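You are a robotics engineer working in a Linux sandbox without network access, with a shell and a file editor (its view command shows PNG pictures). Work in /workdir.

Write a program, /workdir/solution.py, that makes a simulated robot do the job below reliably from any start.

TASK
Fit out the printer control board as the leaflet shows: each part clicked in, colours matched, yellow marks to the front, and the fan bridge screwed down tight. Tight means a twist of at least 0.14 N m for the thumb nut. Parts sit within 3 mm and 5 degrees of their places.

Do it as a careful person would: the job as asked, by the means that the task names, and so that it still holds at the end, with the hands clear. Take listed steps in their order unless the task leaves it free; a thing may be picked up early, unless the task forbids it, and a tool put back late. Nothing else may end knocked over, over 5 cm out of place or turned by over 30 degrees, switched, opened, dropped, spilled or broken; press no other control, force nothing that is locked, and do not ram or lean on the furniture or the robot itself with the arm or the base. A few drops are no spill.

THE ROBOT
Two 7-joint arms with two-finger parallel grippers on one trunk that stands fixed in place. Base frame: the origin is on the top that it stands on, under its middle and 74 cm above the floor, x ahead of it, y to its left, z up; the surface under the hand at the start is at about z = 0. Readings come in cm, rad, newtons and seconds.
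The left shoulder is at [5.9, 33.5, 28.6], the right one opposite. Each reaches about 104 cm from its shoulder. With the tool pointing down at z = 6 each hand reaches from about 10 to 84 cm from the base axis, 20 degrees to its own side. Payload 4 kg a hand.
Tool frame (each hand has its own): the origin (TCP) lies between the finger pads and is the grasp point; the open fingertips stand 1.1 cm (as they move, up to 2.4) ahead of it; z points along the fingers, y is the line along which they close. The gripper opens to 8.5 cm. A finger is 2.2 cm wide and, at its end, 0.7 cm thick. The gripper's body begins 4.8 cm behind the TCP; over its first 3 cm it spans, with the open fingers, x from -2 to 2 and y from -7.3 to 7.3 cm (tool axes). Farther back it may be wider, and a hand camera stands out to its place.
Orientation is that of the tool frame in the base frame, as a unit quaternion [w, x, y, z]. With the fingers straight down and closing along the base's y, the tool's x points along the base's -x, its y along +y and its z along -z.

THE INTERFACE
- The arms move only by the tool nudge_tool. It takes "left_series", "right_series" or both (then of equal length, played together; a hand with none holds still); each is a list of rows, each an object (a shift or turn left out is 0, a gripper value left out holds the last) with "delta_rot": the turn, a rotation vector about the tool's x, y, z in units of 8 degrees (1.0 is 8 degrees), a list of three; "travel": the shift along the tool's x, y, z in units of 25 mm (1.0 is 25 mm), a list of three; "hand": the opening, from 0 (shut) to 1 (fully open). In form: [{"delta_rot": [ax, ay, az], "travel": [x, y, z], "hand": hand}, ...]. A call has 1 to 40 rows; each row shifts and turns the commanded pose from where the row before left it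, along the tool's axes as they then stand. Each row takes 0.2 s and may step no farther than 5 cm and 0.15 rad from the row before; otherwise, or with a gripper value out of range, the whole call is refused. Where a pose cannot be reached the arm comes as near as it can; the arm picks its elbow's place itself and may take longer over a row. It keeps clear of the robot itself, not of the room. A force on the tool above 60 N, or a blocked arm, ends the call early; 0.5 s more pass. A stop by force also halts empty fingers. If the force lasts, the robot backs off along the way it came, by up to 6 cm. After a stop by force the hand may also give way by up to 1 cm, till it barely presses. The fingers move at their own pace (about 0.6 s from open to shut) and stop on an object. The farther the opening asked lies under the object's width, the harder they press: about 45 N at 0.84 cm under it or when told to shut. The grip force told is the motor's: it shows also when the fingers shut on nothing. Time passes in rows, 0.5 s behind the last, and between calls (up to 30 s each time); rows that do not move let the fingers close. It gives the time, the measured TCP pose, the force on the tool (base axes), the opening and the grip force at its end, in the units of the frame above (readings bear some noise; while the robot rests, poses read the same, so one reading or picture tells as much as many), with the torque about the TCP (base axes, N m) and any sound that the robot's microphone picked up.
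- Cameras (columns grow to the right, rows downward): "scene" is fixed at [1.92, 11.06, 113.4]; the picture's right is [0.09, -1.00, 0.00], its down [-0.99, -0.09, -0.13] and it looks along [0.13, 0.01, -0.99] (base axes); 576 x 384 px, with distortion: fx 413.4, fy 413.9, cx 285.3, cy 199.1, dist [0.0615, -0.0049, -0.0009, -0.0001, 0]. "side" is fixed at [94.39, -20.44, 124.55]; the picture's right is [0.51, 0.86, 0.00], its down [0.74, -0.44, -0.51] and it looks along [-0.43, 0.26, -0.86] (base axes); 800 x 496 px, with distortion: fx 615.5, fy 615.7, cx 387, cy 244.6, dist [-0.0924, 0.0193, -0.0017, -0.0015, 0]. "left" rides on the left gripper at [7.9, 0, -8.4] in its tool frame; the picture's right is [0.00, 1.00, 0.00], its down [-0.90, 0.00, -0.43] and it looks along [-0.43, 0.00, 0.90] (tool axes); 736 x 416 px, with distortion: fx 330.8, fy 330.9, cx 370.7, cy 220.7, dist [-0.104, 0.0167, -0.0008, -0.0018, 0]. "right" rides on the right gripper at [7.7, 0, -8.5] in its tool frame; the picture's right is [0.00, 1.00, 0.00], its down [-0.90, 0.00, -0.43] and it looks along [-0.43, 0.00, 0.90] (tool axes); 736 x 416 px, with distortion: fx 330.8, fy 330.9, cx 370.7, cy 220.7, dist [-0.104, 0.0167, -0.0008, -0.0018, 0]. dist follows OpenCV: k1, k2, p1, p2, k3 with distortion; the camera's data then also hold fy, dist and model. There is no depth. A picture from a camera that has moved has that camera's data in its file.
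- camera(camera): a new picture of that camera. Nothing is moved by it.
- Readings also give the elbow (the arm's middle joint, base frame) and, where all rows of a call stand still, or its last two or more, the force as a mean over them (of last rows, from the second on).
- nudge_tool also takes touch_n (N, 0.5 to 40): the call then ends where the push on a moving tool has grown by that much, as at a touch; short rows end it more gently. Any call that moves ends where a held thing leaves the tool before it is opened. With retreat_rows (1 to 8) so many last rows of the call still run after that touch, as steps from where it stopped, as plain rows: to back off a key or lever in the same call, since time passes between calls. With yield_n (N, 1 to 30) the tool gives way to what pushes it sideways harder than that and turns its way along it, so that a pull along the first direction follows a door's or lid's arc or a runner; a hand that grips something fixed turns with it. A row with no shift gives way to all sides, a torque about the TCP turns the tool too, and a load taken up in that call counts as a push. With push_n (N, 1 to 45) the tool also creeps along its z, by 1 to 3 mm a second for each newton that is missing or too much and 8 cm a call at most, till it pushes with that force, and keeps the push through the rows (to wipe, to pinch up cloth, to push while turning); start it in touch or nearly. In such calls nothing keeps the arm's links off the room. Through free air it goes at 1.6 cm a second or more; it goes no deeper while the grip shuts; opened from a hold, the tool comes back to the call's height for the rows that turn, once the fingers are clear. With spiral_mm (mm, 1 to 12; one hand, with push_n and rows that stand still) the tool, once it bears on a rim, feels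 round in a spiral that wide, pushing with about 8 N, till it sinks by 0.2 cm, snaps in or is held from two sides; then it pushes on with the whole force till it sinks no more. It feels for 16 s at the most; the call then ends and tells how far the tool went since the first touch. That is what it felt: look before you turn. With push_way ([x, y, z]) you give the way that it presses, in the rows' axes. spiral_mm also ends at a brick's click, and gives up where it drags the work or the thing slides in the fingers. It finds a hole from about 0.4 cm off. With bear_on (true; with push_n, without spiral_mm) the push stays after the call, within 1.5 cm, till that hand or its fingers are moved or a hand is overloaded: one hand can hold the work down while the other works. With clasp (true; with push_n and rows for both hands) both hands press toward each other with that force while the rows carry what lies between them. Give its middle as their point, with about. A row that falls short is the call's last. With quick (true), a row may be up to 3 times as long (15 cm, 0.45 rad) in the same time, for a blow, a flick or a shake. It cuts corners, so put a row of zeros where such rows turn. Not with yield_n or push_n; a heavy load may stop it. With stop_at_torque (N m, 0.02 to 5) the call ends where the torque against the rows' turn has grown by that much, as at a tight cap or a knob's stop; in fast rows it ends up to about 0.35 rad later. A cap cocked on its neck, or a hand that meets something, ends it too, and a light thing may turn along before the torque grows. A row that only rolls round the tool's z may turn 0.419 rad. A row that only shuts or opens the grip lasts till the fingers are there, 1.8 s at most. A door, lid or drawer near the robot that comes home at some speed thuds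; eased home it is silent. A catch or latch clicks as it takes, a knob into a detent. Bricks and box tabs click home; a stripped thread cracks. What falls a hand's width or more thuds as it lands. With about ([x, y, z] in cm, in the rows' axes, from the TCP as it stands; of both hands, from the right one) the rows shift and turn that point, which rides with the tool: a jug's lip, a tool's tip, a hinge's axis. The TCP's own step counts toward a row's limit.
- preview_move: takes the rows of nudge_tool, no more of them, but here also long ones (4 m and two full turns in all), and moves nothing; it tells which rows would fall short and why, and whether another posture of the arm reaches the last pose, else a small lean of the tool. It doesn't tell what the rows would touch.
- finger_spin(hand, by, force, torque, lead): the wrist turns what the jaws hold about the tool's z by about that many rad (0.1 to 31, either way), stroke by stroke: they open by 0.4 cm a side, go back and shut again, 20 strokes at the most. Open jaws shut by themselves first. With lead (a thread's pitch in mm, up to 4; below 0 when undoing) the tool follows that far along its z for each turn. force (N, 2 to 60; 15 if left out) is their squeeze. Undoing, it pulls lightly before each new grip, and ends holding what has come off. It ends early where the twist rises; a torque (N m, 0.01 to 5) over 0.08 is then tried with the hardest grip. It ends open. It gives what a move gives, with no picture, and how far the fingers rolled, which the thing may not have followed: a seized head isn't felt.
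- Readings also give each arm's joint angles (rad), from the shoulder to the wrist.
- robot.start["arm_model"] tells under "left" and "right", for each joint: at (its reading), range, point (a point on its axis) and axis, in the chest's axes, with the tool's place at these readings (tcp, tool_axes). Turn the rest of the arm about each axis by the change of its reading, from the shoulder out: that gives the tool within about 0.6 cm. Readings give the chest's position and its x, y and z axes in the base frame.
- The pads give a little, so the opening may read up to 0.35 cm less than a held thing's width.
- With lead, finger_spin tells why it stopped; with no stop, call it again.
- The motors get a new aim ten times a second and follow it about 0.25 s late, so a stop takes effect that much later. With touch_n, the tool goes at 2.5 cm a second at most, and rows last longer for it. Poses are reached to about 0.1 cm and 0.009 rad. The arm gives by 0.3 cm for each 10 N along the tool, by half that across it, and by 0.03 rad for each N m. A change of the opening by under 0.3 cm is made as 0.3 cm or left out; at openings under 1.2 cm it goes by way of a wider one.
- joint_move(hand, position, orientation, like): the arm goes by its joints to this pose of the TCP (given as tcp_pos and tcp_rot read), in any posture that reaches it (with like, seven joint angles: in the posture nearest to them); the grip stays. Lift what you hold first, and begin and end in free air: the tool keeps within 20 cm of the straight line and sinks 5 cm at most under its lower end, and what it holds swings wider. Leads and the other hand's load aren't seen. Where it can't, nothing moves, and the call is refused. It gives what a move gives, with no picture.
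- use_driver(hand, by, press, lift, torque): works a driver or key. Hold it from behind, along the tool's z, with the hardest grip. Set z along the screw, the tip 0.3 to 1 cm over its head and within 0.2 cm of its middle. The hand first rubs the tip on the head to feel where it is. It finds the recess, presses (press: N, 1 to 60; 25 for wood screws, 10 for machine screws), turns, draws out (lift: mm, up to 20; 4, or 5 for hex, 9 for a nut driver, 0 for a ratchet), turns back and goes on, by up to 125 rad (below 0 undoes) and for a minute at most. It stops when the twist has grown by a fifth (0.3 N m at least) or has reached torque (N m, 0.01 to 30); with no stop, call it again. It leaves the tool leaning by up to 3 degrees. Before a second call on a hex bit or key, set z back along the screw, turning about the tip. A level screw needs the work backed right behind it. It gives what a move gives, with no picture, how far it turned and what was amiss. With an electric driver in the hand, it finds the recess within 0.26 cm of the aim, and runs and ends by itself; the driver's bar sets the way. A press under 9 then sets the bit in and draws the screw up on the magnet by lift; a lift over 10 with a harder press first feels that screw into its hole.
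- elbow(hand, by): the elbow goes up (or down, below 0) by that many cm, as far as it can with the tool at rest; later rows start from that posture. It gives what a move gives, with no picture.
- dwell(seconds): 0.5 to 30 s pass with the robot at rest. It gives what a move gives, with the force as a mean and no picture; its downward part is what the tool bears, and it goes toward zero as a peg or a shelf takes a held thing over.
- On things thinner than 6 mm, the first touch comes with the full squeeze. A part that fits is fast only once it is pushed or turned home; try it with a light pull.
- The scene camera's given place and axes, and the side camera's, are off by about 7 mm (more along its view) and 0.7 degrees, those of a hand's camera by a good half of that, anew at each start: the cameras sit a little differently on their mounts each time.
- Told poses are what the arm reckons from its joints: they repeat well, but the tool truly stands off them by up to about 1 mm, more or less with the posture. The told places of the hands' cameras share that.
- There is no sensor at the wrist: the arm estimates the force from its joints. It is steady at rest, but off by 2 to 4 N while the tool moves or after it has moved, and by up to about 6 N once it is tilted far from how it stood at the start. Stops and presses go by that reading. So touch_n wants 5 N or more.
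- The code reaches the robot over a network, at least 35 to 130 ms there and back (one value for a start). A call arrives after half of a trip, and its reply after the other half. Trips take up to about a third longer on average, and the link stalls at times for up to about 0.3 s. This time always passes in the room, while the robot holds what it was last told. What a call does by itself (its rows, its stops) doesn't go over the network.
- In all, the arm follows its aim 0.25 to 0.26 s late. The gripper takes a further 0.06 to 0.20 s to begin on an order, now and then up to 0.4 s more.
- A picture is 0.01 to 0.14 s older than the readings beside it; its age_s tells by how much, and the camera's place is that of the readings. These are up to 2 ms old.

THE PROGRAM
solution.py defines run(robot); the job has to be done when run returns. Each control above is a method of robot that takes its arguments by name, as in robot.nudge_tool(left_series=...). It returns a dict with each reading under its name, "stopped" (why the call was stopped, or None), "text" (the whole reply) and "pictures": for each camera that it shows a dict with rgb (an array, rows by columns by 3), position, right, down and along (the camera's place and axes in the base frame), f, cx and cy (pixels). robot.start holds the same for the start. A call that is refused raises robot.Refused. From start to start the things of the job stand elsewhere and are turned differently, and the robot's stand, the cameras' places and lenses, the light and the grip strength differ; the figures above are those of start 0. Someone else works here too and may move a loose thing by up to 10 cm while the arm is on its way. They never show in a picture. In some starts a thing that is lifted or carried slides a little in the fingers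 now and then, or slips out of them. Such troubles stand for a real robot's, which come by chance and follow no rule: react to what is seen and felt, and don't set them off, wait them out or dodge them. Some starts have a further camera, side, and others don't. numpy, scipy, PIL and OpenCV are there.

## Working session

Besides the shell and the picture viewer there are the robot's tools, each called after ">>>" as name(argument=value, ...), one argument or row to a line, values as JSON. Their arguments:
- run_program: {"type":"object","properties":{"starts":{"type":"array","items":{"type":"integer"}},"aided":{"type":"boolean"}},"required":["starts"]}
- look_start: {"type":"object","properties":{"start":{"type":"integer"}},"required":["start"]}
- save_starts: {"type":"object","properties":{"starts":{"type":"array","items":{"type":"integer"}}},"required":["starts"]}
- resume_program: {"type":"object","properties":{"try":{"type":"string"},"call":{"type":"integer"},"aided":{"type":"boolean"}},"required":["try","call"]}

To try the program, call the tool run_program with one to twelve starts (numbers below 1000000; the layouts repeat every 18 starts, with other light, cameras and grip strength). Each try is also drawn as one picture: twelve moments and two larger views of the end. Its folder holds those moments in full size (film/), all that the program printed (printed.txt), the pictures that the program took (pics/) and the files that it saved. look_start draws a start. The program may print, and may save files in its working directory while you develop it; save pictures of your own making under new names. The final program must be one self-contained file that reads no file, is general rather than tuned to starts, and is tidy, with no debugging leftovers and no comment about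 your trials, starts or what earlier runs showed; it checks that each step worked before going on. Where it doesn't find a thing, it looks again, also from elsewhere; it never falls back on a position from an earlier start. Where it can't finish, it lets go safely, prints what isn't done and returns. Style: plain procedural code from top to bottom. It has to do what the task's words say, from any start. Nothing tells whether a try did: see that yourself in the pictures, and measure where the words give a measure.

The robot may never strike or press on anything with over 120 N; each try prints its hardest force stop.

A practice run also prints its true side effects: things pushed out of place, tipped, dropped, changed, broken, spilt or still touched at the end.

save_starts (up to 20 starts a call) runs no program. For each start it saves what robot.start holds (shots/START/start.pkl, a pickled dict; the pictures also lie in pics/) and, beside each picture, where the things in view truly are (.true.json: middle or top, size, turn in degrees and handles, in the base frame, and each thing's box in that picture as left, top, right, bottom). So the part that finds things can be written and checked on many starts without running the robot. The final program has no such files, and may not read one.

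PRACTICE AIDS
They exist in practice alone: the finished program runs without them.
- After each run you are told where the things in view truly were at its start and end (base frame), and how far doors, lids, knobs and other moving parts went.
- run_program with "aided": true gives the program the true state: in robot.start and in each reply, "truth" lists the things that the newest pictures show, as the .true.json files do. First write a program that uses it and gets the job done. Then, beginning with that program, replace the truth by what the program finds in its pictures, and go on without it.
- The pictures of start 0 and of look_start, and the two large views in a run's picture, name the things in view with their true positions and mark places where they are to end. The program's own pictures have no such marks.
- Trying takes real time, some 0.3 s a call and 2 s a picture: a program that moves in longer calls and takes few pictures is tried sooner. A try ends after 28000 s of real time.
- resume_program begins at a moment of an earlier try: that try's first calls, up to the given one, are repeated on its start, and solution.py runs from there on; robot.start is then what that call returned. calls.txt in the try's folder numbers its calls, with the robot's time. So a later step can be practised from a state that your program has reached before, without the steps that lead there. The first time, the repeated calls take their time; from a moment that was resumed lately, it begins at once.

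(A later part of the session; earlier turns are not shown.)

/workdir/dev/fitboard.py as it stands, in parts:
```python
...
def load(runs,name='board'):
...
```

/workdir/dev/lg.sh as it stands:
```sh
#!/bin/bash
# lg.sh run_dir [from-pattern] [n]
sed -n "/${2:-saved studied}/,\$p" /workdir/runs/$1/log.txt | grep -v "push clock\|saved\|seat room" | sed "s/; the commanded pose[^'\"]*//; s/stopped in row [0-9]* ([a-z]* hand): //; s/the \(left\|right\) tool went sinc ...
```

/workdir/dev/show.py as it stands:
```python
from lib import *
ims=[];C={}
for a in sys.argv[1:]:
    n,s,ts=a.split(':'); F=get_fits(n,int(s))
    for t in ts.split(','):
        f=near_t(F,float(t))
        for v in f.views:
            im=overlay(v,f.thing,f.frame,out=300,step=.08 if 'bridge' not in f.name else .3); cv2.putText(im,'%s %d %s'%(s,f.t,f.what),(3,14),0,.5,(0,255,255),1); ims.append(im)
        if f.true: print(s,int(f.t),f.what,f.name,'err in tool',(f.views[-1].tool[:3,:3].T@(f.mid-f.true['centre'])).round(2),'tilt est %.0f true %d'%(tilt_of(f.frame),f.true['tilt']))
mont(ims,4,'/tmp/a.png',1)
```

```bash
cd /workdir/dev; export OMP_NUM_THREADS=1; W=170 ./lg.sh 018_start111 "==== blue fuse" 300 | grep -v "no route" | sed -n '1,45p'; W=170 ./lg.sh 018_start111 "==== fan bridge" 30; python3 - <<'EOF'
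import pickle
TR=pickle.load(open('truth.pkl','rb'))
for k in range(18):
    print(k,[(t['name'][:12],t['centre'],t.get('tilt'),t.get('turn')) for t in TR[k] if 'bridge' in t['name']])
EOF
```

```text
[2735] ==== blue fuse
[2735] search blue fuse [ 22.71 -16.11 0.21]
[2767] candidate blue fuse 3.40 [ 22.77 -16.11 0.21] 
[2767] search blue fuse [ 22.77 -16.11 0.21]
[2798] candidate blue fuse 2.37 [ 22.78 -16.12 0.21] 
[2798] search blue fuse [ 22.78 -16.12 0.21]
[2931] search blue fuse [ 22.78 -16.12 0.21]
[2942] candidate blue fuse 1.67 [ 22.75 -16.14 0.21] 
[2948] looked right 2 [ 22.77 -16.14 0.21] tilt 86.68 colours 3.48 edges 0.95
[2948] pick plan left value 4.42 hold 0.28 bite 0.25 direct 0.00 pass 2.09 w 1.85 2.95 lean 0.00 jaw [1. 0. 0.] way [ 0. -1. -0.06] 8
[2959] before grip [-0.11 0.03 0. ] 4.34 0.96
[2964] grip left 1.84 for 1.85
[2967] in hand [0.07 0.01 0. ] [ 0.03 0.25 -0.02] colours 3.37 edges 0.89 [5.41 4.86]
[2967] hand-over plan bite [0.43 0.43 0.49] w [0.51 0.51 1.91] [4.92 4.92 4.18] 25 [ 39.04 -30.77 5.61] tip z [0. 0. 0.85] jaw [ 0. -1. 0.]
[2975] reply {'stopped': 'the held thing left the tool'}
[2975] SLIPPED Slipped()
[2975] search blue fuse [ 37.87 -29.04 0. ]
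[2980] candidate blue fuse 7.00 [ 45.84 -32.58 0.55] 
[2990] looked right 2 [ 45.78 -32.54 0.49] tilt 103.87 colours 3.37 edges 0.66
[2990] NO PICK
[2990] shove plan 61 [(np.float64(10.6), 'left'), (np.float64(10.5), 'left'), (np.float64(10.3), 'left'), (np.float64(10.2), 'left'), (np.float64(11.0), 'right'), (np.flo
[3005] shoved to [ 54.6 -36.2 0.49]
[3011] looked right 2 [ 53.07 -37.75 0.5 ] tilt 104.05 colours 3.32 edges 0.75
[3011] NO PICK
[3011] shove plan 38 [(np.float64(7.5), 'left'), (np.float64(7.0), 'left'), (np.float64(6.4), 'left'), (np.float64(1.9), 'left'), (np.float64(8.2), 'right'), (np.float64(
[3027] reply {'stopped': "the force on the tool changed by as much as was asked's line, as far along as the tool got"}
[3027] shoved to [ 56.79 -39.29 0.5 ]
[3033] looked right 2 [ 57.46 -39.8 0.44] tilt 100.78 colours 4.69 edges 0.76
[3033] NO PICK
[3033] shove plan 101 [(np.float64(12.6), 'left'), (np.float64(10.3), 'left'), (np.float64(6.4), 'left'), (np.float64(1.8), 'left'), (np.float64(13.0), 'right'), (np.floa
[3051] shoved to [ 62.48 -41.88 0.44]
[3058] looked right 2 [ 59.95 -42.67 0.84] tilt 72.54 colours 3.87 edges 0.55
[3058] pick plan right value 4.70 hold 0.56 bite 0.73 direct 0.00 pass 0.00 w 1.91 3.01 lean 27.16 jaw [1. 0. 0.] way [ 0. 0.71 -0.7 ] 5
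[3064] before grip [ 0.07 -0.32 0. ] 2.60 0.77
[3067] reply {'stopped': "the force on the tool changed by as much as was asked's line, as far along as the tool got"}
[3067] touched [ 0.01 -0.12 -1.11] [0.5 0.6 0.2]
[3075] looked right 2 [ 59.9 -42.51 0.48] tilt 103.24 colours 4.41 edges 0.70
[3075] pick plan right value 2.46 hold 0.40 bite 0.37 direct 0.00 pass -0.00 w 1.91 2.41 lean 3.53 jaw [1. 0. 0.] way [0. 0.97 0.23] 5
[3080] before grip [-0.01 0.01 -0. ] 4.52 0.66
[3083] reply {'stopped': "the force on the tool changed by as much as was asked's line, as far along as the tool got"}
[3083] touched [ 0.09 -0.18 -1.79] [-0.5 0.1 1.9]
[3091] looked right 2 [ 59.91 -42.47 0.46] tilt 103.97 colours 4.61 edges 0.79
[3091] pick plan right value 2.70 hold 0.34 bite 0.28 direct 0.00 pass -0.00 w 1.91 2.41 lean 3.70 jaw [-1. 0. -0.] way [0. 0.97 0.24] 4
[3100] before grip [ 0.04 -0.08 -0. ] 4.06 0.86
[3103] reply {'stopped': "the force on the tool changed by as much as was asked's line, as far along as the tool got"}
[3555] ==== fan bridge
[3558] reply {'stops so far': '1, the hardest at 60 N'}
[3559] reply {'stops so far': '1, the hardest at 60 N'}
[3559] looked right 2 [ 60.23 -47.2 1.17] tilt 18.48 colours 2.75 edges 0.26
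[3559] pick plan right value 8.43 hold 0.87 bite 0.79 direct 4.66 pass 0.00 w 4.00 5.10 lean 18.48 jaw [0. 1. 0.] way [-0. -0. -1.] 4
[3563] reply {'stops so far': '1, the hardest at 60 N'}
[3565] reply {'stops so far': '1, the hardest at 60 N'}
[3565] before grip [-0.07 -0.09 -0. ] 1.59 0.08
[3568] reply {'stops so far': '1, the hardest at 60 N'}
[3570] reply {'stops so far': '1, the hardest at 60 N'}
[3570] looked right 2 [ 60.45 -46.9 2.04] tilt 3.11 colours 2.14 edges 0.37
[3570] pick plan right value 8.85 hold 0.97 bite 0.38 direct 5.00 pass 0.00 w 4.40 5.50 lean 3.11 jaw [ 0. -1. 0.] way [ 0. 0. -1.] 4
[3573] reply {'stops so far': '1, the hardest at 60 N'}
[3578] reply {'stops so far': '1, the hardest at 60 N'}
[3578] before grip [ 0.01 -0.02 0. ] 1.55 0.45
[3580] reply {'stops so far': '1, the hardest at 60 N'}
[3582] reply {'stops so far': '1, the hardest at 60 N'}
[3584] reply {'stops so far': '1, the hardest at 60 N'}
[3585] reply {'stops so far': '1, the hardest at 60 N'}
[3586] reply {'stops so far': '1, the hardest at 60 N'}
[3586] grip right 4.40 for 4.40
[3589] reply {'stops so far': '1, the hardest at 60 N'}
[3589] in hand [-0. -0. 0.] [-0.03 -0.25 -0.02] colours 1.82 edges 0.22 [2.84 2.39]
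[3593] reply {'stops so far': '1, the hardest at 60 N'}
[3593] board seen [ 0.06 0.02 -0. ] [-0. 0. 0.03] 0.89
[3596] reply {'stops so far': '1, the hardest at 60 N'}
[3597] reply {'stops so far': '1, the hardest at 60 N'}
[3598] reply {'stops so far': '1, the hardest at 60 N'}
[3600] reply {'stopped': "the force on the tool changed by as much as was asked's line, as far along as the tool got", 'stops so far': '1, the hardest at 60 N'}
[3601] reply {'stops so far': '1, the hardest at 60 N'}
0 [('fan bridge', [51.7, -19.7, 1.0], 2, None), ('bridge rest', [44.3, -18.4, 0.7], 0, None)]
1 [('fan bridge', [34.6, -12.0, 2.1], 0, None), ('bridge rest', [34.6, -12.0, 0.7], 0, None)]
2 [('fan bridge', [43.3, -14.0, 2.1], 0, None), ('bridge rest', [43.3, -14.0, 0.7], 0, None)]
3 [('fan bridge', [49.0, -39.3, 1.0], 2, None), ('bridge rest', [43.6, -36.5, 0.7], 0, None)]
4 [('fan bridge', [40.3, -6.6, 2.1], 0, None), ('bridge rest', [40.3, -6.6, 0.7], 0, None)]
5 [('fan bridge', [49.7, -34.9, 1.6], 5, None), ('bridge rest', [44.2, -27.6, 0.7], 0, None)]
6 [('fan bridge', [49.0, -21.2, 0.7], 0, None), ('bridge rest', [42.7, -13.6, 0.7], 0, None)]
7 [('fan bridge', [46.3, -32.9, 1.7], 29, None), ('bridge rest', [42.7, -23.7, 0.7], 0, None)]
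8 [('fan bridge', [56.9, -28.4, 0.7], 0, None), ('bridge rest', [49.0, -25.1, 0.7], 0, None)]
9 [('fan bridge', [48.4, -23.1, 1.5], 22, None), ('bridge rest', [44.4, -18.1, 0.7], 0, None)]
10 [('fan bridge', [47.0, -33.2, 2.0], 8, None), ('bridge rest', [43.8, -25.2, 0.7], 0, None)]
11 [('fan bridge', [43.5, -34.5, 2.1], 0, None), ('bridge rest', [43.5, -34.5, 0.7], 0, None)]
12 [('fan bridge', [40.7, -19.5, 1.6], 10, None), ('bridge rest', [37.3, -9.0, 0.7], 0, None)]
13 [('fan bridge', [34.5, 6.6, 1.5], 5, None)]
14 [('fan bridge', [20.7, -12.2, 2.1], 0, None)]
15 [('fan bridge', [59.1, -29.7, 1.0], 1, None)]
16 [('fan bridge', [49.3, -9.1, 2.1], 0, None)]
17 [('fan bridge', [37.7, -11.2, 1.1], 2, None)]
```

```bash
cd /workdir/dev; export OMP_NUM_THREADS=1; grep -v "no route\|^.\{12\}   reply {'stops so far': '1, the hardest at 60 N'}" ../runs/018_start111/log.txt | awk -F'[][|]' '$2+0>=3100' | cut -c1-200 | sed 's/|[ 0-9]*\]/]/' | head -70; cat src/41_moves.py
```

```text
[3100]    before grip [ 0.04 -0.08 -0.  ] 4.06 0.86
[3103]    reply {'stopped': "stopped in row 4 (right hand): the force on the tool changed by as much as was asked; the commanded pose now lies on the row's line, as far along as the tool got"}
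[3103]    touched [ 0.05  0.14 -1.74] [0.  1.2 2. ]
[3112]    looked right 2 [ 59.97 -42.53   0.4 ] tilt 103.76 colours 2.91 edges 0.80
[3112]    pick plan right value 3.97 hold 0.28 bite 0.28 direct 0.00 pass 0.00 w 1.91 3.01 lean 27.10 jaw [-1. -0. -0.] way [ 0.    0.97 -0.23] 5
[3119]    before grip [-0.   -0.01 -0.  ] 3.88 0.51
[3122]    reply {'stopped': "stopped in row 4 (right hand): the force on the tool changed by as much as was asked; the commanded pose now lies on the row's line, as far along as the tool got"}
[3122]    touched [ 0.1   0.1  -1.51] [1.  1.  0.7]
[3131]    looked right 2 [ 59.91 -42.54   0.46] tilt 104.18 colours 2.93 edges 0.78
[3131]    pick plan left value 2.69 hold 0.25 bite 0.35 direct -0.00 pass -0.00 w 1.91 2.41 lean 42.05 jaw [-1.  0.  0.] way [ 0.   -0.56  0.83] 5
[3146]    before grip [-0.01  0.17 -0.  ] 4.52 0.74
[3154]    reply {'stopped': 'stopped in row 1 (left hand): the force on the tool passed its limit at 60 N (the readings are from after the stop); the commanded pose is now the measured one', 'sto
[3154]    grip left 0.00 for 1.91
[3166]    looked right 2 [ 60.23 -42.29   0.44] tilt 102.99 colours 3.21 edges 0.84
[3166]    pick plan right value 4.76 hold 0.47 bite 0.37 direct 0.00 pass -0.00 w 1.91 2.41 lean 2.11 jaw [1. 0. 0.] way [ 0.   -0.97  0.22] 5
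[3173]    before grip [ 0.02 -0.02 -0.  ] 4.18 0.86
[3178]    grip right 1.89 for 1.91
[3180]    in hand [-0.02 -0.01  0.  ] [-0.04  0.    0.08] colours 3.45 edges 0.73 [5.24 4.42]
[3180]    hand-over plan bite [] w [] [] 0
[3190]    set down [ 38.03 -29.44   0.29]
[3201]    looked right 2 [ 37.96 -29.42   0.21] tilt 86.68 colours 3.24 edges 0.83
[3201]    pick plan left value 5.95 hold 0.28 bite 0.25 direct 0.00 pass 2.09 w 1.85 2.95 lean 0.00 jaw [1. 0. 0.] way [ 0.   -1.   -0.06] 8
[3214]    before grip [-0.05  0.03  0.  ] 4.10 0.92
[3221]    grip left 1.84 for 1.85
[3223]    in hand [-0.08  0.   -0.  ] [-0.03  0.04  0.04] colours 3.30 edges 0.39 [4.58 3.89]
[3223]    hand-over plan bite [0.43 0.43 0.55] w [0.51 0.51 1.91] [5.18 5.18 4.46] 25 [47.    7.63  6.43] tip z [0.   0.   0.85] jaw [ 0. -1.  0.]
[3236]    offered [-0.05 -0.04 -0.02] [ 0.43 -0.25  0.04] colours 1.26 edges 0.69 [3.   2.25]
[3245]    grip right 0.51 for 0.51
[3248]    in hand [ 0.17 -0.    0.  ] [ 0.    0.   -0.01] colours 1.23 edges 0.80 [3.13 2.71]
[3252]    board seen [ 0.09  0.06 -0.  ] [-0.   -0.    0.23] 0.46
[3257]       push 8 {} sank 0.35 [-0.3 -0.6  7.7]
[3257]    gauge -0.07 at [-7.1  -3.1   0.64]
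[3264]       push 7 {} sank 0.38 [2.1 0.1 4.6]
[3280]    reply {'the right tool went since the first touch': [-0.05, -0.18, -0.29], 'stops so far': '1, the hardest at 60 N'}
[3280]       push 13 {'spiral_mm': 2.5} sank 0.35 [2.6 7.5 5.3]
[3282]       push 13 {} sank 0.07 [ 1.   5.1 12.5]
[3284]    reply {'heard': 'snap', 'stops so far': '1, the hardest at 60 N'}
[3284]       push 19 {} sank 0.32 [-0.4  3.4 18.5]
[3284]    sunk to [ 0.13  0.   -0.16] of 0.64 clicks 1
[3293]       push 20 {} sank 0.13 [-0.2 -2.1 19.3]
[3293]    pressed [ 0.05  0.04 -0.08] [-0.2 -2.1 19.3] 1
[3294] saved after_7 calls 0
[3294] ==== orange terminal block
[3299]    looked right 2 [ 43.63 -20.39   0.7 ] tilt 90.00 colours 3.75 edges 0.53
[3299]    pick plan right value 6.24 hold 0.61 bite 0.60 direct 0.00 pass 2.66 w 1.33 2.43 lean 0.00 jaw [1. 0. 0.] way [ 0. -1. -0.] 8
[3309]    before grip [-0.01 -0.01 -0.  ] 2.91 0.28
[3316]    grip right 1.32 for 1.33
[3319]    in hand [-0.12  0.   -0.  ] [-0.    0.01  0.  ] colours 1.39 edges 0.19 [2.38 1.94]
[3319]    hand-over plan bite [0.91 0.91 0.91] w [1.51 1.51 1.4 ] [6.29 5.69 5.69] 25 [ 38.02 -26.64   6.28] tip z [0.   0.   0.46] jaw [1. 0. 0.]
[3337]    offered [-0.28  0.09  0.07] [-0.03 -1.92  0.04] colours 2.21 edges 0.95 [4.34 3.63 1.88 1.81 1.92]
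[3345]    grip left 1.51 for 1.51
[3348]    in hand [0.04 0.   0.  ] [-0.01 -0.53  0.  ] colours 2.25 edges 0.33 [3.44 3.04]
[3353]    board seen [-0.04 -0.08  0.04] [-0.    0.    0.04] 0.70
[3358]       push 8 {} sank 0.35 [-1.1  3.3  8.6]
[3358]    gauge -0.02 at [ 5.7  -2.9   0.81]
[3363]       push 7 {} sank 0.59 [ 0.6 -0.4  3.6]
[3365]       push 13 {} sank 0.47 [-0.8  2.5 13.2]
[3366]    reply {'heard': 'snap', 'stops so far': '1, the hardest at 60 N'}
[3366]       push 19 {} sank 0.09 [ 0.2  1.4 18.5]
[3366]    sunk to [ 0.07  0.11 -0.01] of 0.81 clicks 1
[3376]       push 20 {} sank 0.01 [-4.   6.8 19.5]
[3376]    pressed [ 0.04 -0.06 -0.09] [-4.   6.8 19.5] 1
[3377] saved after_8 calls 0
[3377] ==== green terminal block
[3388]    looked right 2 [44.67 -7.65  0.7 ] tilt 90.00 colours 3.26 edges 0.64
[3388]    pick plan right value 5.37 hold 0.46 bite 0.61 direct 0.00 pass 2.48 w 2.03 3.13 lean 0.00 jaw [1. 0. 0.] way [-0. -1. -0.] 8
[3399]    before grip [-0.05 -0.01  0.  ] 2.76 0.39
[3405]    grip right 2.05 for 2.03
[3407]    in hand [-0.09 -0.    0.01] [-0.02  0.32  0.02] colours 2.20 edges 0.69 [3.94 3.43]
[3407]    hand-over plan bite [0.67 0.67 0.67] w [2.03 1.4  1.4 ] [6.05 5.47 5.47] 25 [32.   36.32  5.74] tip z [0.  0.  0.7] jaw [1. 0. 0.]


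# ---------------------------------------------------------------- moving

class Slipped(Exception):
    """A held part has left the fingers."""


def note_readings(cell, reply):
    for hand in cell.hands:
        if hand.name + "_tcp_pos" in reply:
            w, x, y, z = reply[hand.name + "_tcp_rot"]
            hand.tool = pose(Rotation.from_quat([x, y, z, w]).as_matrix(), np.array(reply[hand.name + "_tcp_pos"]))
            hand.joints = np.array(reply[hand.name + "_joint angles"], float)
            hand.gap = reply[hand.name + "_finger_gap"]
            hand.force = np.array(reply[hand.name + "_contact_force"], float)
    log_reply(cell, reply)  #DBG
    cell.clicks += any(sound in str(reply.get("heard")) for sound in ("snap", "click"))
    for hand in cell.hands:
        if hand.held is not None and hand.gap < 0.12:
            forget(hand.held, hand.tool[:3, 3] * [1, 1, 0])
            hand.held = None
            raise Slipped
    return reply


def forget(part, last_place):
    part.frame, part.last_place, part.failed_grips = None, last_place, []


def rows_through(start, poses, step=4.8, sweep=0.145):
    """Rows that lead the tool from a pose through others, in steps no longer than given."""
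    rows = []
    for end in poses:
        change = inverse(start) @ end
        vector = turn_vector(change[:3, :3])
        count = int(np.ceil(max(np.linalg.norm(change[:3, 3]) / step, np.linalg.norm(vector) / sweep, 1e-6)))
        for k in range(count):
            rows.append({"travel": (change[:3, 3] @ turn(vector * k / count) / count / 2.5).tolist(),
                         "delta_rot": (vector / count / (8 * DEG)).tolist()})
        start = end
    return rows


def play(cell, hand, rows, **options):
    """Send rows to one arm, 40 at a time, till they are done or a call is stopped."""
    for first in range(0, len(rows), 40):
        reply = note_readings(cell, cell.robot.nudge_tool(**{hand.name + "_series": rows[first:first + 40]}, **options))
        if reply["stopped"]:
            if hand.held is not None:
                note_readings(cell, cell.robot.dwell(seconds=0.6))
            break
    return reply


def slide(cell, hand, *poses, step=2.5, **options):
    """Move the tool along straight lines through the poses and let it come to rest."""
    return play(cell, hand, rows_through(hand.tool, poses, step) + [{}, {}], **options)


def settle(cell, hand, target):
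    """Take out what is left between the tool and its target after a move."""
    for _ in range(2):
        if not is_near(hand.tool, target, 0.07, 0.006):
            slide(cell, hand, target)


def set_gap(cell, hand, gap):
    return play(cell, hand, [{"hand": float(np.clip(gap / FULL_GAP, 0, 1))}])


def other_of(cell, hand):
    return cell.hands[hand is cell.hands[0]]


def arm_now(hand):
    return arm_balls(hand, hand.joints, hand_balls(hand.gap, load_of(hand)))


def known_things(cell, without=None):
    """The furniture and every part that is not in a hand, as (thing, pose) pairs."""
    return list(cell.furniture.values()) + [(p.thing, p.frame) for p in cell.parts if p.frame is not None
                                            and p is not without and all(h.held is not p for h in cell.hands)]


def obstacles(cell, without=None):
    return [(t, f) for t, f in known_things(cell, without) if bounds(t)[1][2] > 0.1] + cell.clutter


def fill_path(waypoints, step=0.05):
    pieces = [np.linspace(a, b, int(np.abs(b - a).max() / step) + 2)[1:] for a, b in zip(waypoints, waypoints[1:])]
    return np.concatenate([[waypoints[0]]] + pieces)


def path_is_clear(hand, path, balls, things, other_arm, at_ends):
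    """Whether a path keeps its distance, which may shrink only close to its ends."""
    moved = np.r_[0, np.cumsum(np.abs(np.diff(path, axis=0)).max(1))] * 4
    needed = np.minimum(2.0, np.minimum(at_ends[0] + moved, at_ends[1] + moved[-1] - moved) - 0.3)
    return all((arm_clearance(hand, path[2::every], balls, things, other_arm) >= needed[2::every]).all()
               for every in (6, 1) if len(path) > 2)


def plan_path(hand, goal, balls, things, other_arm):
    """Waypoints in joint space from the present posture to the goal, or None."""
    ends = np.array([hand.joints, goal])
    tools, at_ends = tool_at(hand, ends), arm_clearance(hand, ends, balls, things, other_arm)
    if at_ends[1] < 0:
        return None
    stages = [[[], []]]
    for back, up in ((0, 6), (5, 5), (4, 14), (6, 26)):
        raised = pose(at=up * Z) @ tools @ shift(z=-back)
        joints, reached = solve_arm(hand, raised, ends)
        stages.append([[joints[k]] if reached[k] else stages[-1][k] for k in (0, 1)])
    routes = [a[0] + b[1] for a, b in itertools.product(stages, stages)]
    random = np.random.default_rng(1)
    for _ in range(40):
        stage = stages[random.integers(len(stages))]
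        middle = ends.mean(0) * [1, 0.5, 1, 0.8, 1, 1, 1] + random.normal(0, 0.45, 7)
        routes.append(stage[0] + [np.clip(middle, hand.limits[0] + 0.2, hand.limits[1] - 0.2)] + stage[1])
    routes = {np.array(route).tobytes(): np.array([ends[0]] + route + [goal]) for route in routes}
    for route in sorted(routes.values(), key=lambda r: np.linalg.norm(np.diff(r, axis=0), axis=1).sum()):
        if path_is_clear(hand, fill_path(route), balls, things, other_arm, at_ends):
            return route
    return None


def thin_out(tools):
    """The fewest of the poses that can follow each other as single rows."""
    kept = [0]
    for k in range(2, len(tools)):
        change = inverse(tools[kept[-1]]) @ tools[k]
        if np.linalg.norm(change[:3, 3]) > 4.8 or angle_between(change[:3, :3], np.eye(3)) > 0.145:
            kept.append(k - 1)
    return tools[kept[1:] + [len(tools) - 1]]


def rows_fall_short(cell, hand, poses):
    poses = np.asarray(poses)[np.unique(np.linspace(0, len(poses) - 1, 40).round().astype(int))]
    reply = cell.robot.preview_move(**{hand.name + "_series": rows_through(hand.tool, poses, 400, 3)})
    if "short" in reply["text"]: log("preview", reply["text"][:260])  #DBG
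    return "short" in reply["text"]


def follow(cell, hand, route, target, onward=()):
    """Drive along a route in joint space to the target: by rows where they get there, else by joints."""
    start, tools = hand.tool, thin_out(tool_at(hand, fill_path(route, 0.01)))
    tools[-1] = target
    if not rows_fall_short(cell, hand, list(tools) + list(onward)):
        reply = slide(cell, hand, *tools, step=4.9)
    else:
        for joints in fill_path(route, 1.2)[1:]:
            tool = tool_at(hand, joints)[0]
            x, y, z, w = Rotation.from_matrix(tool[:3, :3]).as_quat()
            try:
                reply = note_readings(cell, cell.robot.joint_move(
                    hand=hand.name, position=tool[:3, 3].tolist(), orientation=[w, x, y, z], like=joints.tolist()))
            except cell.robot.Refused as refusal:
                log("joint_move refused", refusal)  #DBG
                return False
            if reply["stopped"]:
                break
    if reply["stopped"] and hand.held is None:
        shy_away(cell, hand, np.concatenate([[start], tools]))
    return not reply["stopped"] and is_near(hand.tool, target, 0.6, 0.05)


def shy_away(cell, hand, tools):
    """After meeting something unknown on the way: go back a bit, and keep away from there from now on."""
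    stop = np.linalg.norm(tools[:, :3, 3] - hand.tool[:3, 3], axis=1).argmin()
    ahead = carry(tools[min(stop + 1, len(tools) - 1)], -5 * Z)
    cell.clutter.append((shape([rod("vague", *ahead[:2], 0, ahead[2], 8)]), pose()))
    slide(cell, hand, *tools[max(stop - 4, 0):max(stop, 1)][::-1])


def is_near(a, b, distance, angle):
    return np.linalg.norm(a[:3, 3] - b[:3, 3]) < distance and angle_between(a[:3, :3], b[:3, :3]) < angle


def effort(hand, joints):
    """Roughly the seconds that it takes to get into postures, plus a charge for strained joints."""
    away = np.abs(joints - hand.joints) * [2.2, 2.2, 2.0, 1.8, 1.6, 1.4, 1.3]
    return np.linalg.norm(away, axis=-1) + 3 * (strain(hand, joints) ** 2).sum(-1)


def make_way(cell, hand, sweep):
    """Move an idle arm till it is as clear as may be of the balls that the other arm will sweep through."""
    balls, things = hand_balls(hand.gap, load_of(hand)), obstacles(cell)
    here = hand.tool[:3, 3]
    places = [here + [x, hand.side * y, z] for x in (-10, 0, 10) for y in (0, 12, 25) for z in (6, 16)]
    places += [(x, hand.side * y, 30) for x, y in ((40, 25), (40, 45), (30, 65), (10, 75), (-15, 70))]
    rolls = [turn(a * Z) @ DOWN for a in np.arange(4) * np.pi / 2] + [hand.tool[:3, :3]]
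    targets = np.array([pose(rot, np.array(place, float)) for place in places for rot in rolls])
    index, joints = postures(hand, targets, 2)
    middles, radii = arm_balls(hand, joints, balls)
    movable = (radii > 2) & (np.arange(len(radii)) > 2)
    apart = ball_clearance(middles[:, movable], radii[movable], *sweep)
    costs = effort(hand, joints) + 5 * np.maximum(6 - apart, 0)
    free = (k for k in np.argsort(costs) if arm_clearance(hand, joints[k], balls, things)[0] > 3.5)
    for k in itertools.islice(free, 5):
        route = plan_path(hand, joints[k], balls, things, arm_now(other_of(cell, hand)))
        if route is not None and follow(cell, hand, route, targets[index[k]]):
            return


def go(cell, hand, joints, target, onward=(), may_shoo=True):
    """Bring the tool to the target in the given posture; the other arm makes way if it has to."""
    other = other_of(cell, hand)
    balls, things = hand_balls(hand.gap, load_of(hand)), obstacles(cell)
    route = plan_path(hand, joints, balls, things, None if may_shoo else arm_now(other))
    if route is None:
        log("      no route", hand.name, may_shoo, arm_clearance(hand, np.array([hand.joints, joints]), balls, things))  #DBG
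        return False
    if may_shoo:
        beyond = solve_arm(hand, np.array(onward), np.tile(joints, (len(onward), 1)))[0] if len(onward) else []
        middles, radii = arm_balls(hand, fill_path(list(route) + list(beyond), 0.12), balls)
        sweep = middles[:, radii > 1].reshape(1, -1, 3), np.tile(radii[radii > 1] + 2.0, len(middles))
        if ball_clearance(*arm_now(other), *sweep)[0] < 2:
            make_way(cell, other, sweep)
            route = plan_path(hand, joints, balls, things, arm_now(other))
            if route is None: log("      no route after making way", hand.name)  #DBG
    return route is not None and follow(cell, hand, route, target, onward)


def go_near(cell, hand, target, may_shoo=True):
    """Go to a target close by without changing the kind of posture."""
    joints, reached = solve_arm(hand, target[None], hand.joints[None])
    return reached[0] and go(cell, hand, joints[0], target, may_shoo=may_shoo)


def reaches(hand, poses, things, balls, least=0.0):
    """Postures for runs of tool poses (runs x poses) that go through without the arm touching anything.

    Gives the index of the run and the posture at its first pose for each."""
    if not len(poses):
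        return np.zeros(0, int), np.zeros((0, 7))
    index, joints = postures(hand, poses[:, 0])
    good, onward = np.ones(len(index), bool), joints
    for k in range(poses.shape[1] if len(index) else 0):
        if k:
            onward, reached = solve_arm(hand, poses[index, k], onward, 7)
            good &= reached
        good &= arm_clearance(hand, onward, balls, things) > least
    return index[good], joints[good]


def go_to_best(cell, options, may_shoo=True):
    """Go to the cheapest of (hand, targets, costs) options that is in reach. Gives the hand and target."""
    choices, things = [], obstacles(cell)
    for hand, targets, costs in options:
        index, joints = postures(hand, targets)
        if len(index):
            clear = arm_clearance(hand, joints, hand_balls(hand.gap, load_of(hand)), things) > 1.0
            totals = np.broadcast_to(costs, len(targets))[index] + effort(hand, joints)
            choices += [(totals[k], hand, joints[k], targets[index[k]]) for k in np.flatnonzero(clear)]
    for _, hand, joints, target in sorted(choices, key=lambda c: c[0])[:8]:
        if go(cell, hand, joints, target, may_shoo=may_shoo):
            return hand, target
        if len(obstacles(cell)) != len(things):
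            break
    return None, None
```

```bash
cd /workdir/dev; export OMP_NUM_THREADS=1; python3 show.py 018:111:2948,2967,2990,3011,3033,3058,3075,3559; cat src/40_arm.py
```

```text
111 2948 looked blue fuse err in tool [-0.05  0.    0.01] tilt est 87 true 87
111 2966 held blue fuse err in tool [-0.1  -0.08  0.04] tilt est 87 true 87
111 2989 looked blue fuse err in tool [ 0.12  0.06 -0.02] tilt est 104 true 102
111 3011 looked blue fuse err in tool [ 0.05 -0.01 -0.01] tilt est 104 true 103
111 3032 looked blue fuse err in tool [-0.02  0.03  0.06] tilt est 101 true 102
111 3057 looked blue fuse err in tool [ 0.17  0.05 -0.35] tilt est 73 true 103
111 3075 looked blue fuse err in tool [-0.06  0.08  0.02] tilt est 103 true 102
111 3559 looked fan bridge err in tool [-0.27  0.4  -0.17] tilt est 18 true 177


# ---------------------------------------------------------------- the arms

FULL_GAP = 8.5
ARM_BALLS = [(1, 1, 3, 0.0, 7.0)] + [(1, 1, 3, t, 6.3) for t in (0.12, 0.24, 0.36, 0.48)] + \
    [(2, 1, 3, t, 6.0) for t in (0.6, 0.73, 0.86)] + [(3, 3, 5, 0.0, 7.2)] + \
    [(3, 3, 5, t, 5.6) for t in (0.17, 0.33)] + [(4, 3, 5, t, 4.9) for t in (0.47, 0.6, 0.73, 0.86)] + \
    [(5, 5, 6, 0.0, 5.9), (5, 5, 6, 0.25, 5.2), (5, 5, 6, 0.5, 4.4), (6, 5, 6, 0.75, 4.4)]
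UPPER_ARM, WRIST = 7, 15
HAND_BALLS = np.array([(0, 0, -14.8, 4.4), (0, 0, -12, 4.4), (0, 1.9, -8.3, 2.9), (0, -1.9, -8.3, 2.9),
                       (0, 0, -6.2, 2.3), (8.1, 0, -9.6, 2.6), (5.4, 0, -11, 1.5), (-4.1, 0, -9, 2.1),
                       (-4.1, 0, -10.9, 2.1)] + [(5.5, y, -14.8, 2.6) for y in (-3, -1, 1, 3)])


def make_hand(name, start):
    model = start["arm_model"][name]
    chest = pose(np.array(start["chest axes"], float).T, np.array(start["chest position"], float))
    points = carry(chest, np.array(model["point"], float))
    link, first, last, share, radius = (np.array(column) for column in zip(*ARM_BALLS))
    tool_axes = Rotation.from_matrix(np.array(model["tool_axes"], float).T).as_matrix()
    return Record(name=name, axes=unit(np.array(model["axis"], float)) @ chest[:3, :3].T, points=points,
                  at=np.array(model["at"], float), limits=np.array(model["range"], float).T,
                  home=chest @ pose(tool_axes, np.array(model["tcp"], float)), side=np.sign(points[0, 1]),
                  ball_link=link, ball_radius=radius,
                  ball_home=points[first] + share[:, None] * (points[last] - points[first]),
                  mount=np.zeros(6), gains=[], held=None)


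def link_frames(hand, joints):
    rots = turn(hand.axes * (joints - hand.at)[..., None])
    steps = pose(rots, hand.points - (rots @ hand.points[..., None])[..., 0])
    return np.stack(list(itertools.accumulate(np.swapaxes(steps, 0, 1), np.matmul)), 1)


def tool_at(hand, joints):
    return link_frames(hand, np.atleast_2d(joints))[:, 6] @ hand.home


def strain(hand, joints):
    """How near each joint is to an end of its range: 0 when far, -1 or 1 at the lower or upper end."""
    zone = np.array([0.8, 0.5, 0.8, 0.4, 0.8, 0.4, 0.6])
    return np.clip(1 - (hand.limits[1] - joints) / zone, 0, 2) - np.clip(1 - (joints - hand.limits[0]) / zone, 0, 2)


def solve_arm(hand, targets, seeds, rounds=12, wrap=False):
    """Joint angles near the seeds that put the tool at the targets, and whether they do."""
    joints = np.array(seeds, float)
    for step in range(rounds + 1):
        frames = link_frames(hand, joints)
        tool = frames[:, 6] @ hand.home
        error = np.c_[(targets[:, :3, 3] - tool[:, :3, 3]) / 30,
                      turn_vector(targets[:, :3, :3] @ np.swapaxes(tool[:, :3, :3], 1, 2))]
        size = np.linalg.norm(error, axis=1, keepdims=True)
        if step == rounds:
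            return joints, (size[:, 0] < 0.004) & (np.abs(strain(hand, joints)).max(1) < 0.85)
        axes = (frames[..., :3, :3] @ hand.axes[..., None])[..., 0]
        points = (frames[..., :3, :3] @ hand.points[..., None])[..., 0] + frames[..., :3, 3]
        slope = np.concatenate([np.cross(axes, tool[:, None, :3, 3] - points) / 30, axes], 2)
        ease = -0.2 * strain(hand, joints) * (step < rounds - 3)
        want = error * np.minimum(1, 0.8 / (size + 1e-9)) - (ease[:, None] @ slope)[:, 0]
        square = np.swapaxes(slope, 1, 2) @ slope + (1e-4 + 0.03 * np.minimum(size, 1))[..., None] * np.eye(6)
        joints = joints + ease + (slope @ np.linalg.solve(square, want[..., None]))[..., 0]
        if wrap:
            joints[:, ::2] = (joints[:, ::2] + np.pi) % (2 * np.pi) - np.pi
        joints[:, 1::2] = np.clip(joints[:, 1::2], *hand.limits[:, 1::2])


def postures(hand, targets, kinds=4):
    """Several postures for each target: the target's index and the joint angles of each."""
    if not hasattr(hand, "seeds"):
        random = np.random.default_rng(0)
        seeds = random.uniform([-2.6, -0.5, -1.6, 0.3, -2.2, -1.9, 0], [2.6, 1.5, 1.6, 2.5, 2.2, 1.9, 0], (30000, 7))
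        frames = link_frames(hand, seeds)
        hand.seeds = seeds[carry(frames[:, 2], hand.points[3:4])[:, 0, 2] > 45]
        hand.seed_tools = tool_at(hand, hand.seeds)
    keys = [np.c_[t[:, :3, 3] - 31 * t[:, :3, 2], 25 * t[:, :3, 2]] for t in (targets, hand.seed_tools)]
    apart = (keys[1] ** 2).sum(1) - 2 * keys[0] @ keys[1].T + 25 * (hand.seeds[:, [2, 4]] ** 2).sum(1)
    nearest = np.argpartition(apart, kinds - 1, axis=1)[:, :kinds - 1]
    seeds = np.concatenate([np.tile(hand.joints, (len(targets), 1, 1)), hand.seeds[nearest]], 1).reshape(-1, 7)
    index = np.repeat(np.arange(len(targets)), kinds)
    rest = np.swapaxes(tool_at(hand, seeds)[:, :3, :3], 1, 2) @ targets[index, :3, :3]
    roll = np.arctan2(rest[:, 1, 0] - rest[:, 0, 1], rest[:, 0, 0] + rest[:, 1, 1])
    seeds[:, 6] += roll * np.sign(hand.axes[6] @ hand.home[:3, 2])
    joints, reached = solve_arm(hand, targets[index], seeds, 16, wrap=True)
    return index[reached], joints[reached]


def hand_balls(gap, held=None):
    """Balls (x, y, z, radius) in the tool's frame that cover the hand and what it holds."""
    tip, face = finger_tip(gap), gap / 2
    finger = [(x, face + 0.35, tip - 0.35 - 0.6 * k, 0.35) for x in (-0.75, -0.25, 0.25, 0.75) for k in range(6)]
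    finger += [(x, face + y, tip, 0) for x in (-1.1, -0.37, 0.37, 1.1) for y in (0, 0.7)]
    finger += [(x, face + 0.95, tip - 1.0 - 0.7 * k, 0.4) for x in (-0.38, 0.38) for k in range(4)]
    finger += [(x, face + y, tip - z, r) for x in (-0.7, 0.7)
               for y, z, r in ((0.9, 4.5, 1.1), (2.3, 4.9, 1.1), (0.3, 6.5, 1.4))]
    finger += [(0, (face + 2.6) * (1 - t) + 5.6 * t, (tip - 5) * (1 - t) - 6.8 * t, 1.9) for t in (0.35, 0.7, 1)]
    balls = [HAND_BALLS, finger, np.array(finger) * [1, -1, 1, 1]]
    if held is not None:
        thing, in_hand = held
        balls.append(np.c_[carry(in_hand, hull_points(thing)), np.full(len(hull_points(thing)), 0.05)])
    return np.concatenate(balls)


def hull_points(thing):
    """A few points spread over the thing's edges."""
    if "hull" not in thing.cache:
        solid, place, _ = edge_points(thing, 50 * X, 0.25)
        points = thing.middle[solid] + thing.half[solid] * place
        chosen = list(np.unique((points @ sphere_points(40).T).argmax(0)))
        apart = np.linalg.norm(points[:, None] - points[chosen], axis=2).min(1)
        while apart.max() > 0.5 and len(chosen) < 70:
            chosen.append(apart.argmax())
            apart = np.minimum(apart, np.linalg.norm(points - points[chosen[-1]], axis=1))
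        thing.cache["hull"] = points[chosen]
    return thing.cache["hull"]


def load_of(hand):
    return None if hand.held is None else (hand.held.thing, hand.held.in_hand)


def arm_balls(hand, joints, balls):
    """Middles (postures x balls x 3) and radii of the balls that cover the arm, then the hand."""
    frames = link_frames(hand, np.atleast_2d(joints))
    links = frames[:, hand.ball_link]
    middles = (links[..., :3, :3] @ hand.ball_home[..., None])[..., 0] + links[..., :3, 3]
    return (np.concatenate([middles, carry(frames[:, 6] @ hand.home, balls[:, :3])], 1),
            np.r_[hand.ball_radius, balls[:, 3]])


def room_clearance(things, middles, radii, table=True, limit=4.0):
    """The least distance (up to the limit) from each set of balls to the table and the things."""
    flat, flat_radii = middles.reshape(-1, 3), np.tile(radii, len(middles))
    least = np.minimum(flat[:, 2] - flat_radii, limit) if table else np.full(len(flat), limit)
    x, y, z = np.ascontiguousarray(flat.T)
    for thing, frame in things:
        low, high = bounds(thing)
        centre, half = carry(frame, (low + high) / 2), np.abs(frame[:3, :3]) @ (high - low) / 2
        outside = np.maximum(np.maximum(np.abs(x - centre[0]) - half[0], np.abs(y - centre[1]) - half[1]),
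                             np.abs(z - centre[2]) - half[2])
        near = np.flatnonzero(outside - flat_radii < least)
        if len(near):
            apart = distance_to(thing, (flat[near] - frame[:3, 3]) @ frame[:3, :3])
            least[near] = np.minimum(least[near], apart - flat_radii[near])
    return least.reshape(len(middles), len(radii)).min(1)


def ball_clearance(middles, radii, others, other_radii):
    """The least distance between two sets of balls, set by set."""
    a, b = middles.astype(np.float32), others.astype(np.float32)
    square = (a * a).sum(2)[:, :, None] + (b * b).sum(2)[:, None] - 2 * a @ np.swapaxes(b, 1, 2)
    return (np.sqrt(np.maximum(square, 0)) - (radii[:, None] + other_radii).astype(np.float32)).min((1, 2))


def arm_clearance(hand, joints, balls, things, other_arm=None):
    middles, radii = arm_balls(hand, joints, balls)
    own_foot = hand.points[0] + np.outer([-12, -8, -4, 0, 4, 8], Z)
    other_foot = own_foot * [1, -1, 1]
    least = np.minimum.reduce([
        room_clearance(things, middles[:, 2:], radii[2:]),
        ball_clearance(middles[:, WRIST:], radii[WRIST:], middles[:, :UPPER_ARM], radii[:UPPER_ARM]),
        ball_clearance(middles[:, WRIST:], radii[WRIST:], own_foot[None], np.full(6, 4.9)),
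        ball_clearance(middles, radii, other_foot[None], np.linspace(4.9, 9, 6))])
    if other_arm is not None:
        least = np.minimum(least, ball_clearance(middles, radii, *other_arm))
    return least


def arm_shapes(hand):
    """Rods that stand for an arm's links where they hide things from a camera."""
    frames = link_frames(hand, hand.joints[None])[0]
    chain = [carry(frames[k], hand.points[k]) for k in (1, 3, 5)] + [carry(hand.tool, -12 * Z)]
    return [(shape([rod("vague", 0, 0, -4, np.linalg.norm(b - a) + 4, width)]), pose(turn_onto(Z, unit(b - a)), a))
            for a, b, width in zip(chain, chain[1:], (12, 10.5, 9))]
```

View /tmp/a.png

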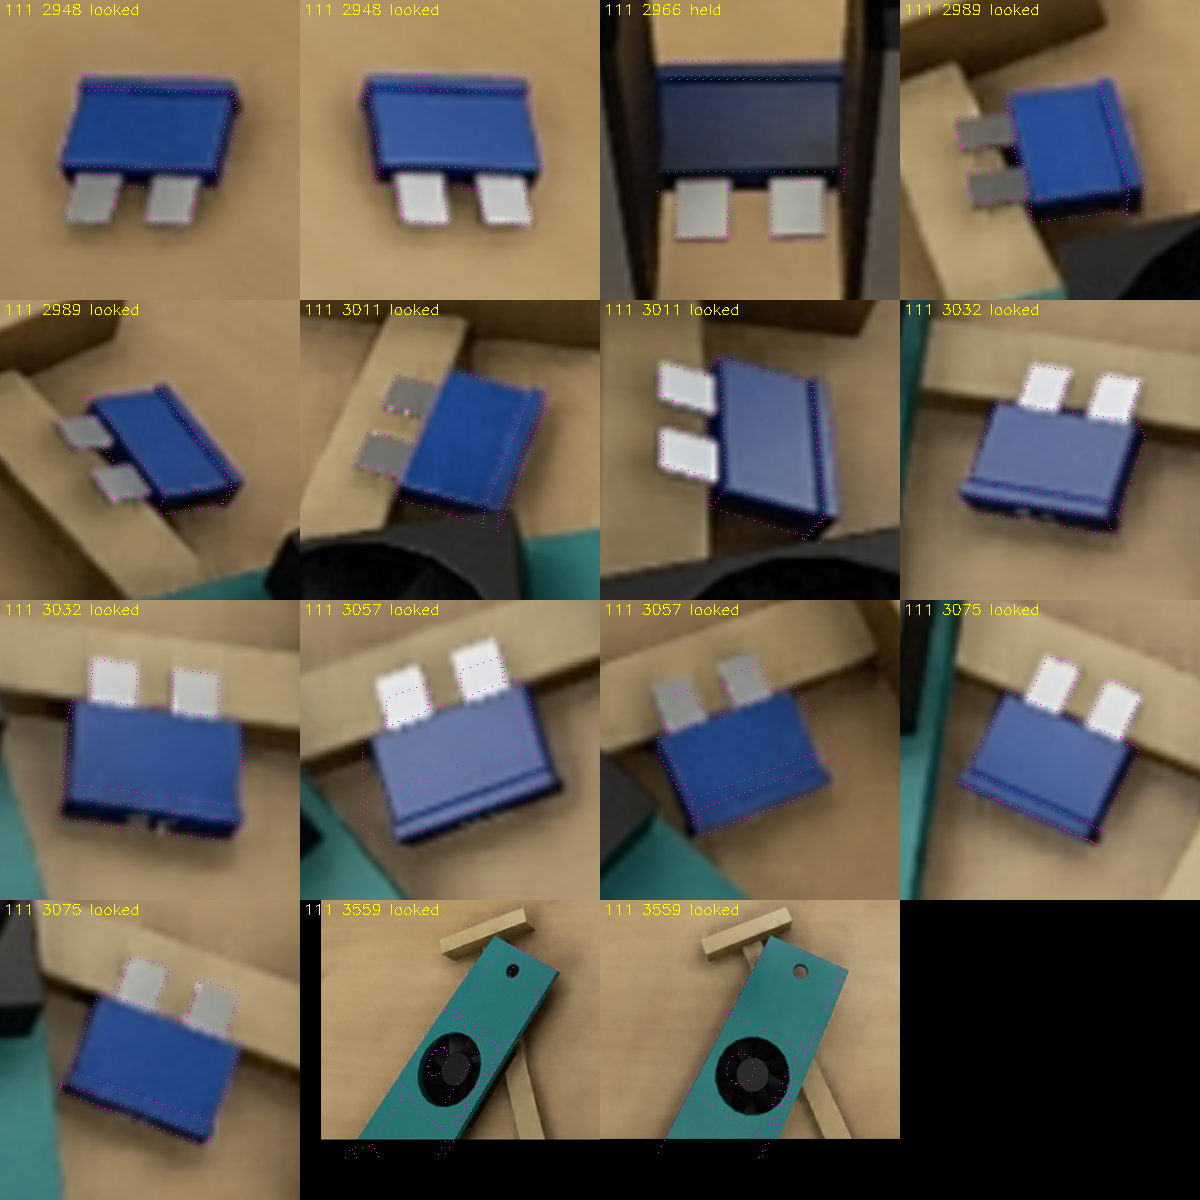

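```bash
cd /workdir/dev; export OMP_NUM_THREADS=1; W=170 ./lg.sh 018_start111 "==== blue fuse" 14; grep -c "no route" ../runs/018_start*/log.txt; grep -h "clutter" ../runs/018_start111/log.txt; W=170 ./lg.sh 018_start109 "==== blue stepper" 60 | cut -c1-150
```

```text
[2735] ==== blue fuse
[2735] no route after making way right
[2735] no route after making way right
[2735] no route after making way right
[2735] no route after making way right
[2735] no route after making way right
[2735] no route after making way right
[2735] no route after making way right
[2735] no route after making way right
[2735] search blue fuse [ 22.71 -16.11 0.21]
[2767] candidate blue fuse 3.40 [ 22.77 -16.11 0.21] 
[2767] no route after making way right
[2767] no route after making way right
[2767] no route after making way right
../runs/018_start101/log.txt:0
../runs/018_start102/log.txt:0
../runs/018_start103/log.txt:10
../runs/018_start104/log.txt:13
../runs/018_start105/log.txt:0
../runs/018_start106/log.txt:1
../runs/018_start107/log.txt:4
../runs/018_start109/log.txt:38
../runs/018_start110/log.txt:1
../runs/018_start111/log.txt:29
../runs/018_start112/log.txt:1
../runs/018_start114/log.txt:1
[  33|  81] clutter [[23, -46, 36, -25, 13], [39, -46, 59, -32, 8], [50, -26, 68, 17, 29], [44, -8, 45, -7, 4], [27, 20, 30, 23, 2], [32, 47, 36, 52, 5], [41, 47, 45, 52, 7], [32, 55, 36, 61, 5], [41, 55, 45, 59, 7], [-3, 61, 15, 83, 29], [20, 62, 24, 83, 11], [32, 65, 42, 83, 14]]
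[  78| 629] clutter [[32, 47, 38, 52, 7], [41, 47, 45, 52, 7], [32, 55, 38, 61, 7], [41, 55, 45, 61, 7], [-3, 61, 15, 83, 29], [20, 62, 24, 83, 11], [32, 65, 42, 83, 16]]
[1379] ==== blue stepper driver
[1389] no route right True [ 1.85 -1.74]
[1390] looked right 2 [ 9.34 26.33 0.71] tilt 103.09 colours 3.01 edges 0.84
[1390] NO PICK
[1390] shove plan 109 [(np.float64(10.5), 'left'), (np.float64(9.6), 'left'), (np.float64(9.4), 'left'), (np.float64(8.7), 'left'), (np.float64(7.2), 
[1412] shoved to [ 2.63 19.61 0.71]
[1414] no route left True [2.82 1.97]
[1414] no route left True [2.82 1.97]
[1414] no route left True [2.82 1.97]
[1422] no route right True [ 3.61 -4.94]
[1424] looked right 2 [ 2.15 21.82 0.84] tilt 117.45 colours -2.39 edges 0.00
[1424] search blue stepper driver [ 2.63 19.61 0.71]
[1437] candidate blue stepper driver 8.60 [ 6.11 24.97 0.71] 
[1444] looked left 2 [ 6.09 25.01 0.71] tilt 103.09 colours 3.11 edges 0.78
[1444] pick plan left value 1.20 hold 0.49 bite 0.49 direct 0.00 pass 0.00 w 1.20 2.30 lean 55.00 jaw [ 0. -1. -0.] way [-0.74 0. -0.67] 2
[1459] before grip [ 0.05 -0.06 -0. ] 2.29 0.69
[1466] grip left 1.20 for 1.20
[1468] in hand [ 0.12 -0. 0. ] [ 0.01 0.3 -0.04] colours 1.79 edges 0.93 [3.89 2.96]
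[1468] hand-over plan bite [] w [] [] 0
[1468] no route left True [1.25 2.66]
[1468] no route left True [1.25 2.66]
[1468] no route left True [1.25 2.61]
[1468] no route left True [1.25 2.95]
[1468] no route left True [1.25 1.53]
[1468] no route left True [1.25 1.14]
[1468] no route left True [1.25 2.57]
[1468] no route left True [1.25 2.95]
[1477] reply {'stopped': "the force on the tool changed by as much as was asked's line, as far along as the tool got"}
[1478] set down [ 6.05 24.96 0.77]
[1487] no route right True [ 3.2 -1.2]
[1489] looked right 2 [ 5.97 24.97 0.71] tilt 103.09 colours 2.64 edges 0.85
[1489] pick plan left value 1.35 hold 0.49 bite 0.49 direct 0.00 pass 0.00 w 1.20 2.30 lean 55.00 jaw [ 0. -1. -0.] way [-0.74 0. -0.67] 2
[1500] before grip [ 0.07 -0.04 -0. ] 2.40 0.61
[1505] grip left 1.20 for 1.20
[1508] in hand [ 0.07 -0. 0. ] [ 0.01 0.31 -0.03] colours 1.85 edges 0.94 [3.97 3.06]
[1508] hand-over plan bite [] w [] [] 0
[1508] no route left True [1.04 2.67]
[1508] no route left True [1.04 2.67]
[1508] no route left True [1.04 2.54]
[1508] no route left True [1.04 2.95]
[1508] no route left True [1.04 1.44]
[1508] no route left True [1.04 1.04]
[1508] no route left True [1.04 2.4 ]
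[1508] no route left True [1.04 2.95]
[1518] reply {'stopped': "the force on the tool changed by as much as was asked's line, as far along as the tool got"}
[1519] set down [ 5.97 25. 0.75]
[1532] looked left 2 [ 5.92 24.88 0.71] tilt 103.09 colours 3.00 edges 0.78
[1532] pick plan left value 1.76 hold 0.49 bite 0.49 direct 0.00 pass 0.00 w 1.20 2.30 lean 55.00 jaw [ 0. -1. -0.] way [-0.74 0. -0.67] 2
[1547] before grip [ 0.03 -0. -0. ] 2.25 0.60
[1553] grip left 1.20 for 1.20
[1556] in hand [0.12 0.01 0. ] [-0.03 0.15 0.04] colours 1.68 edges 0.88 [3.7 2.71]
[1556] hand-over plan bite [] w [] [] 0
[1556] no route left True [0.74 2.7 ]
[1556] no route left True [0.74 2.7 ]
[1556] no route left True [0.74 2.65]
[1556] no route left True [0.74 2.95]
[1556] no route left True [0.74 1.55]
[1556] no route left True [0.74 1.16]
[1556] no route left True [0.74 1.01]
[1556] no route left True [0.74 2.51]
```

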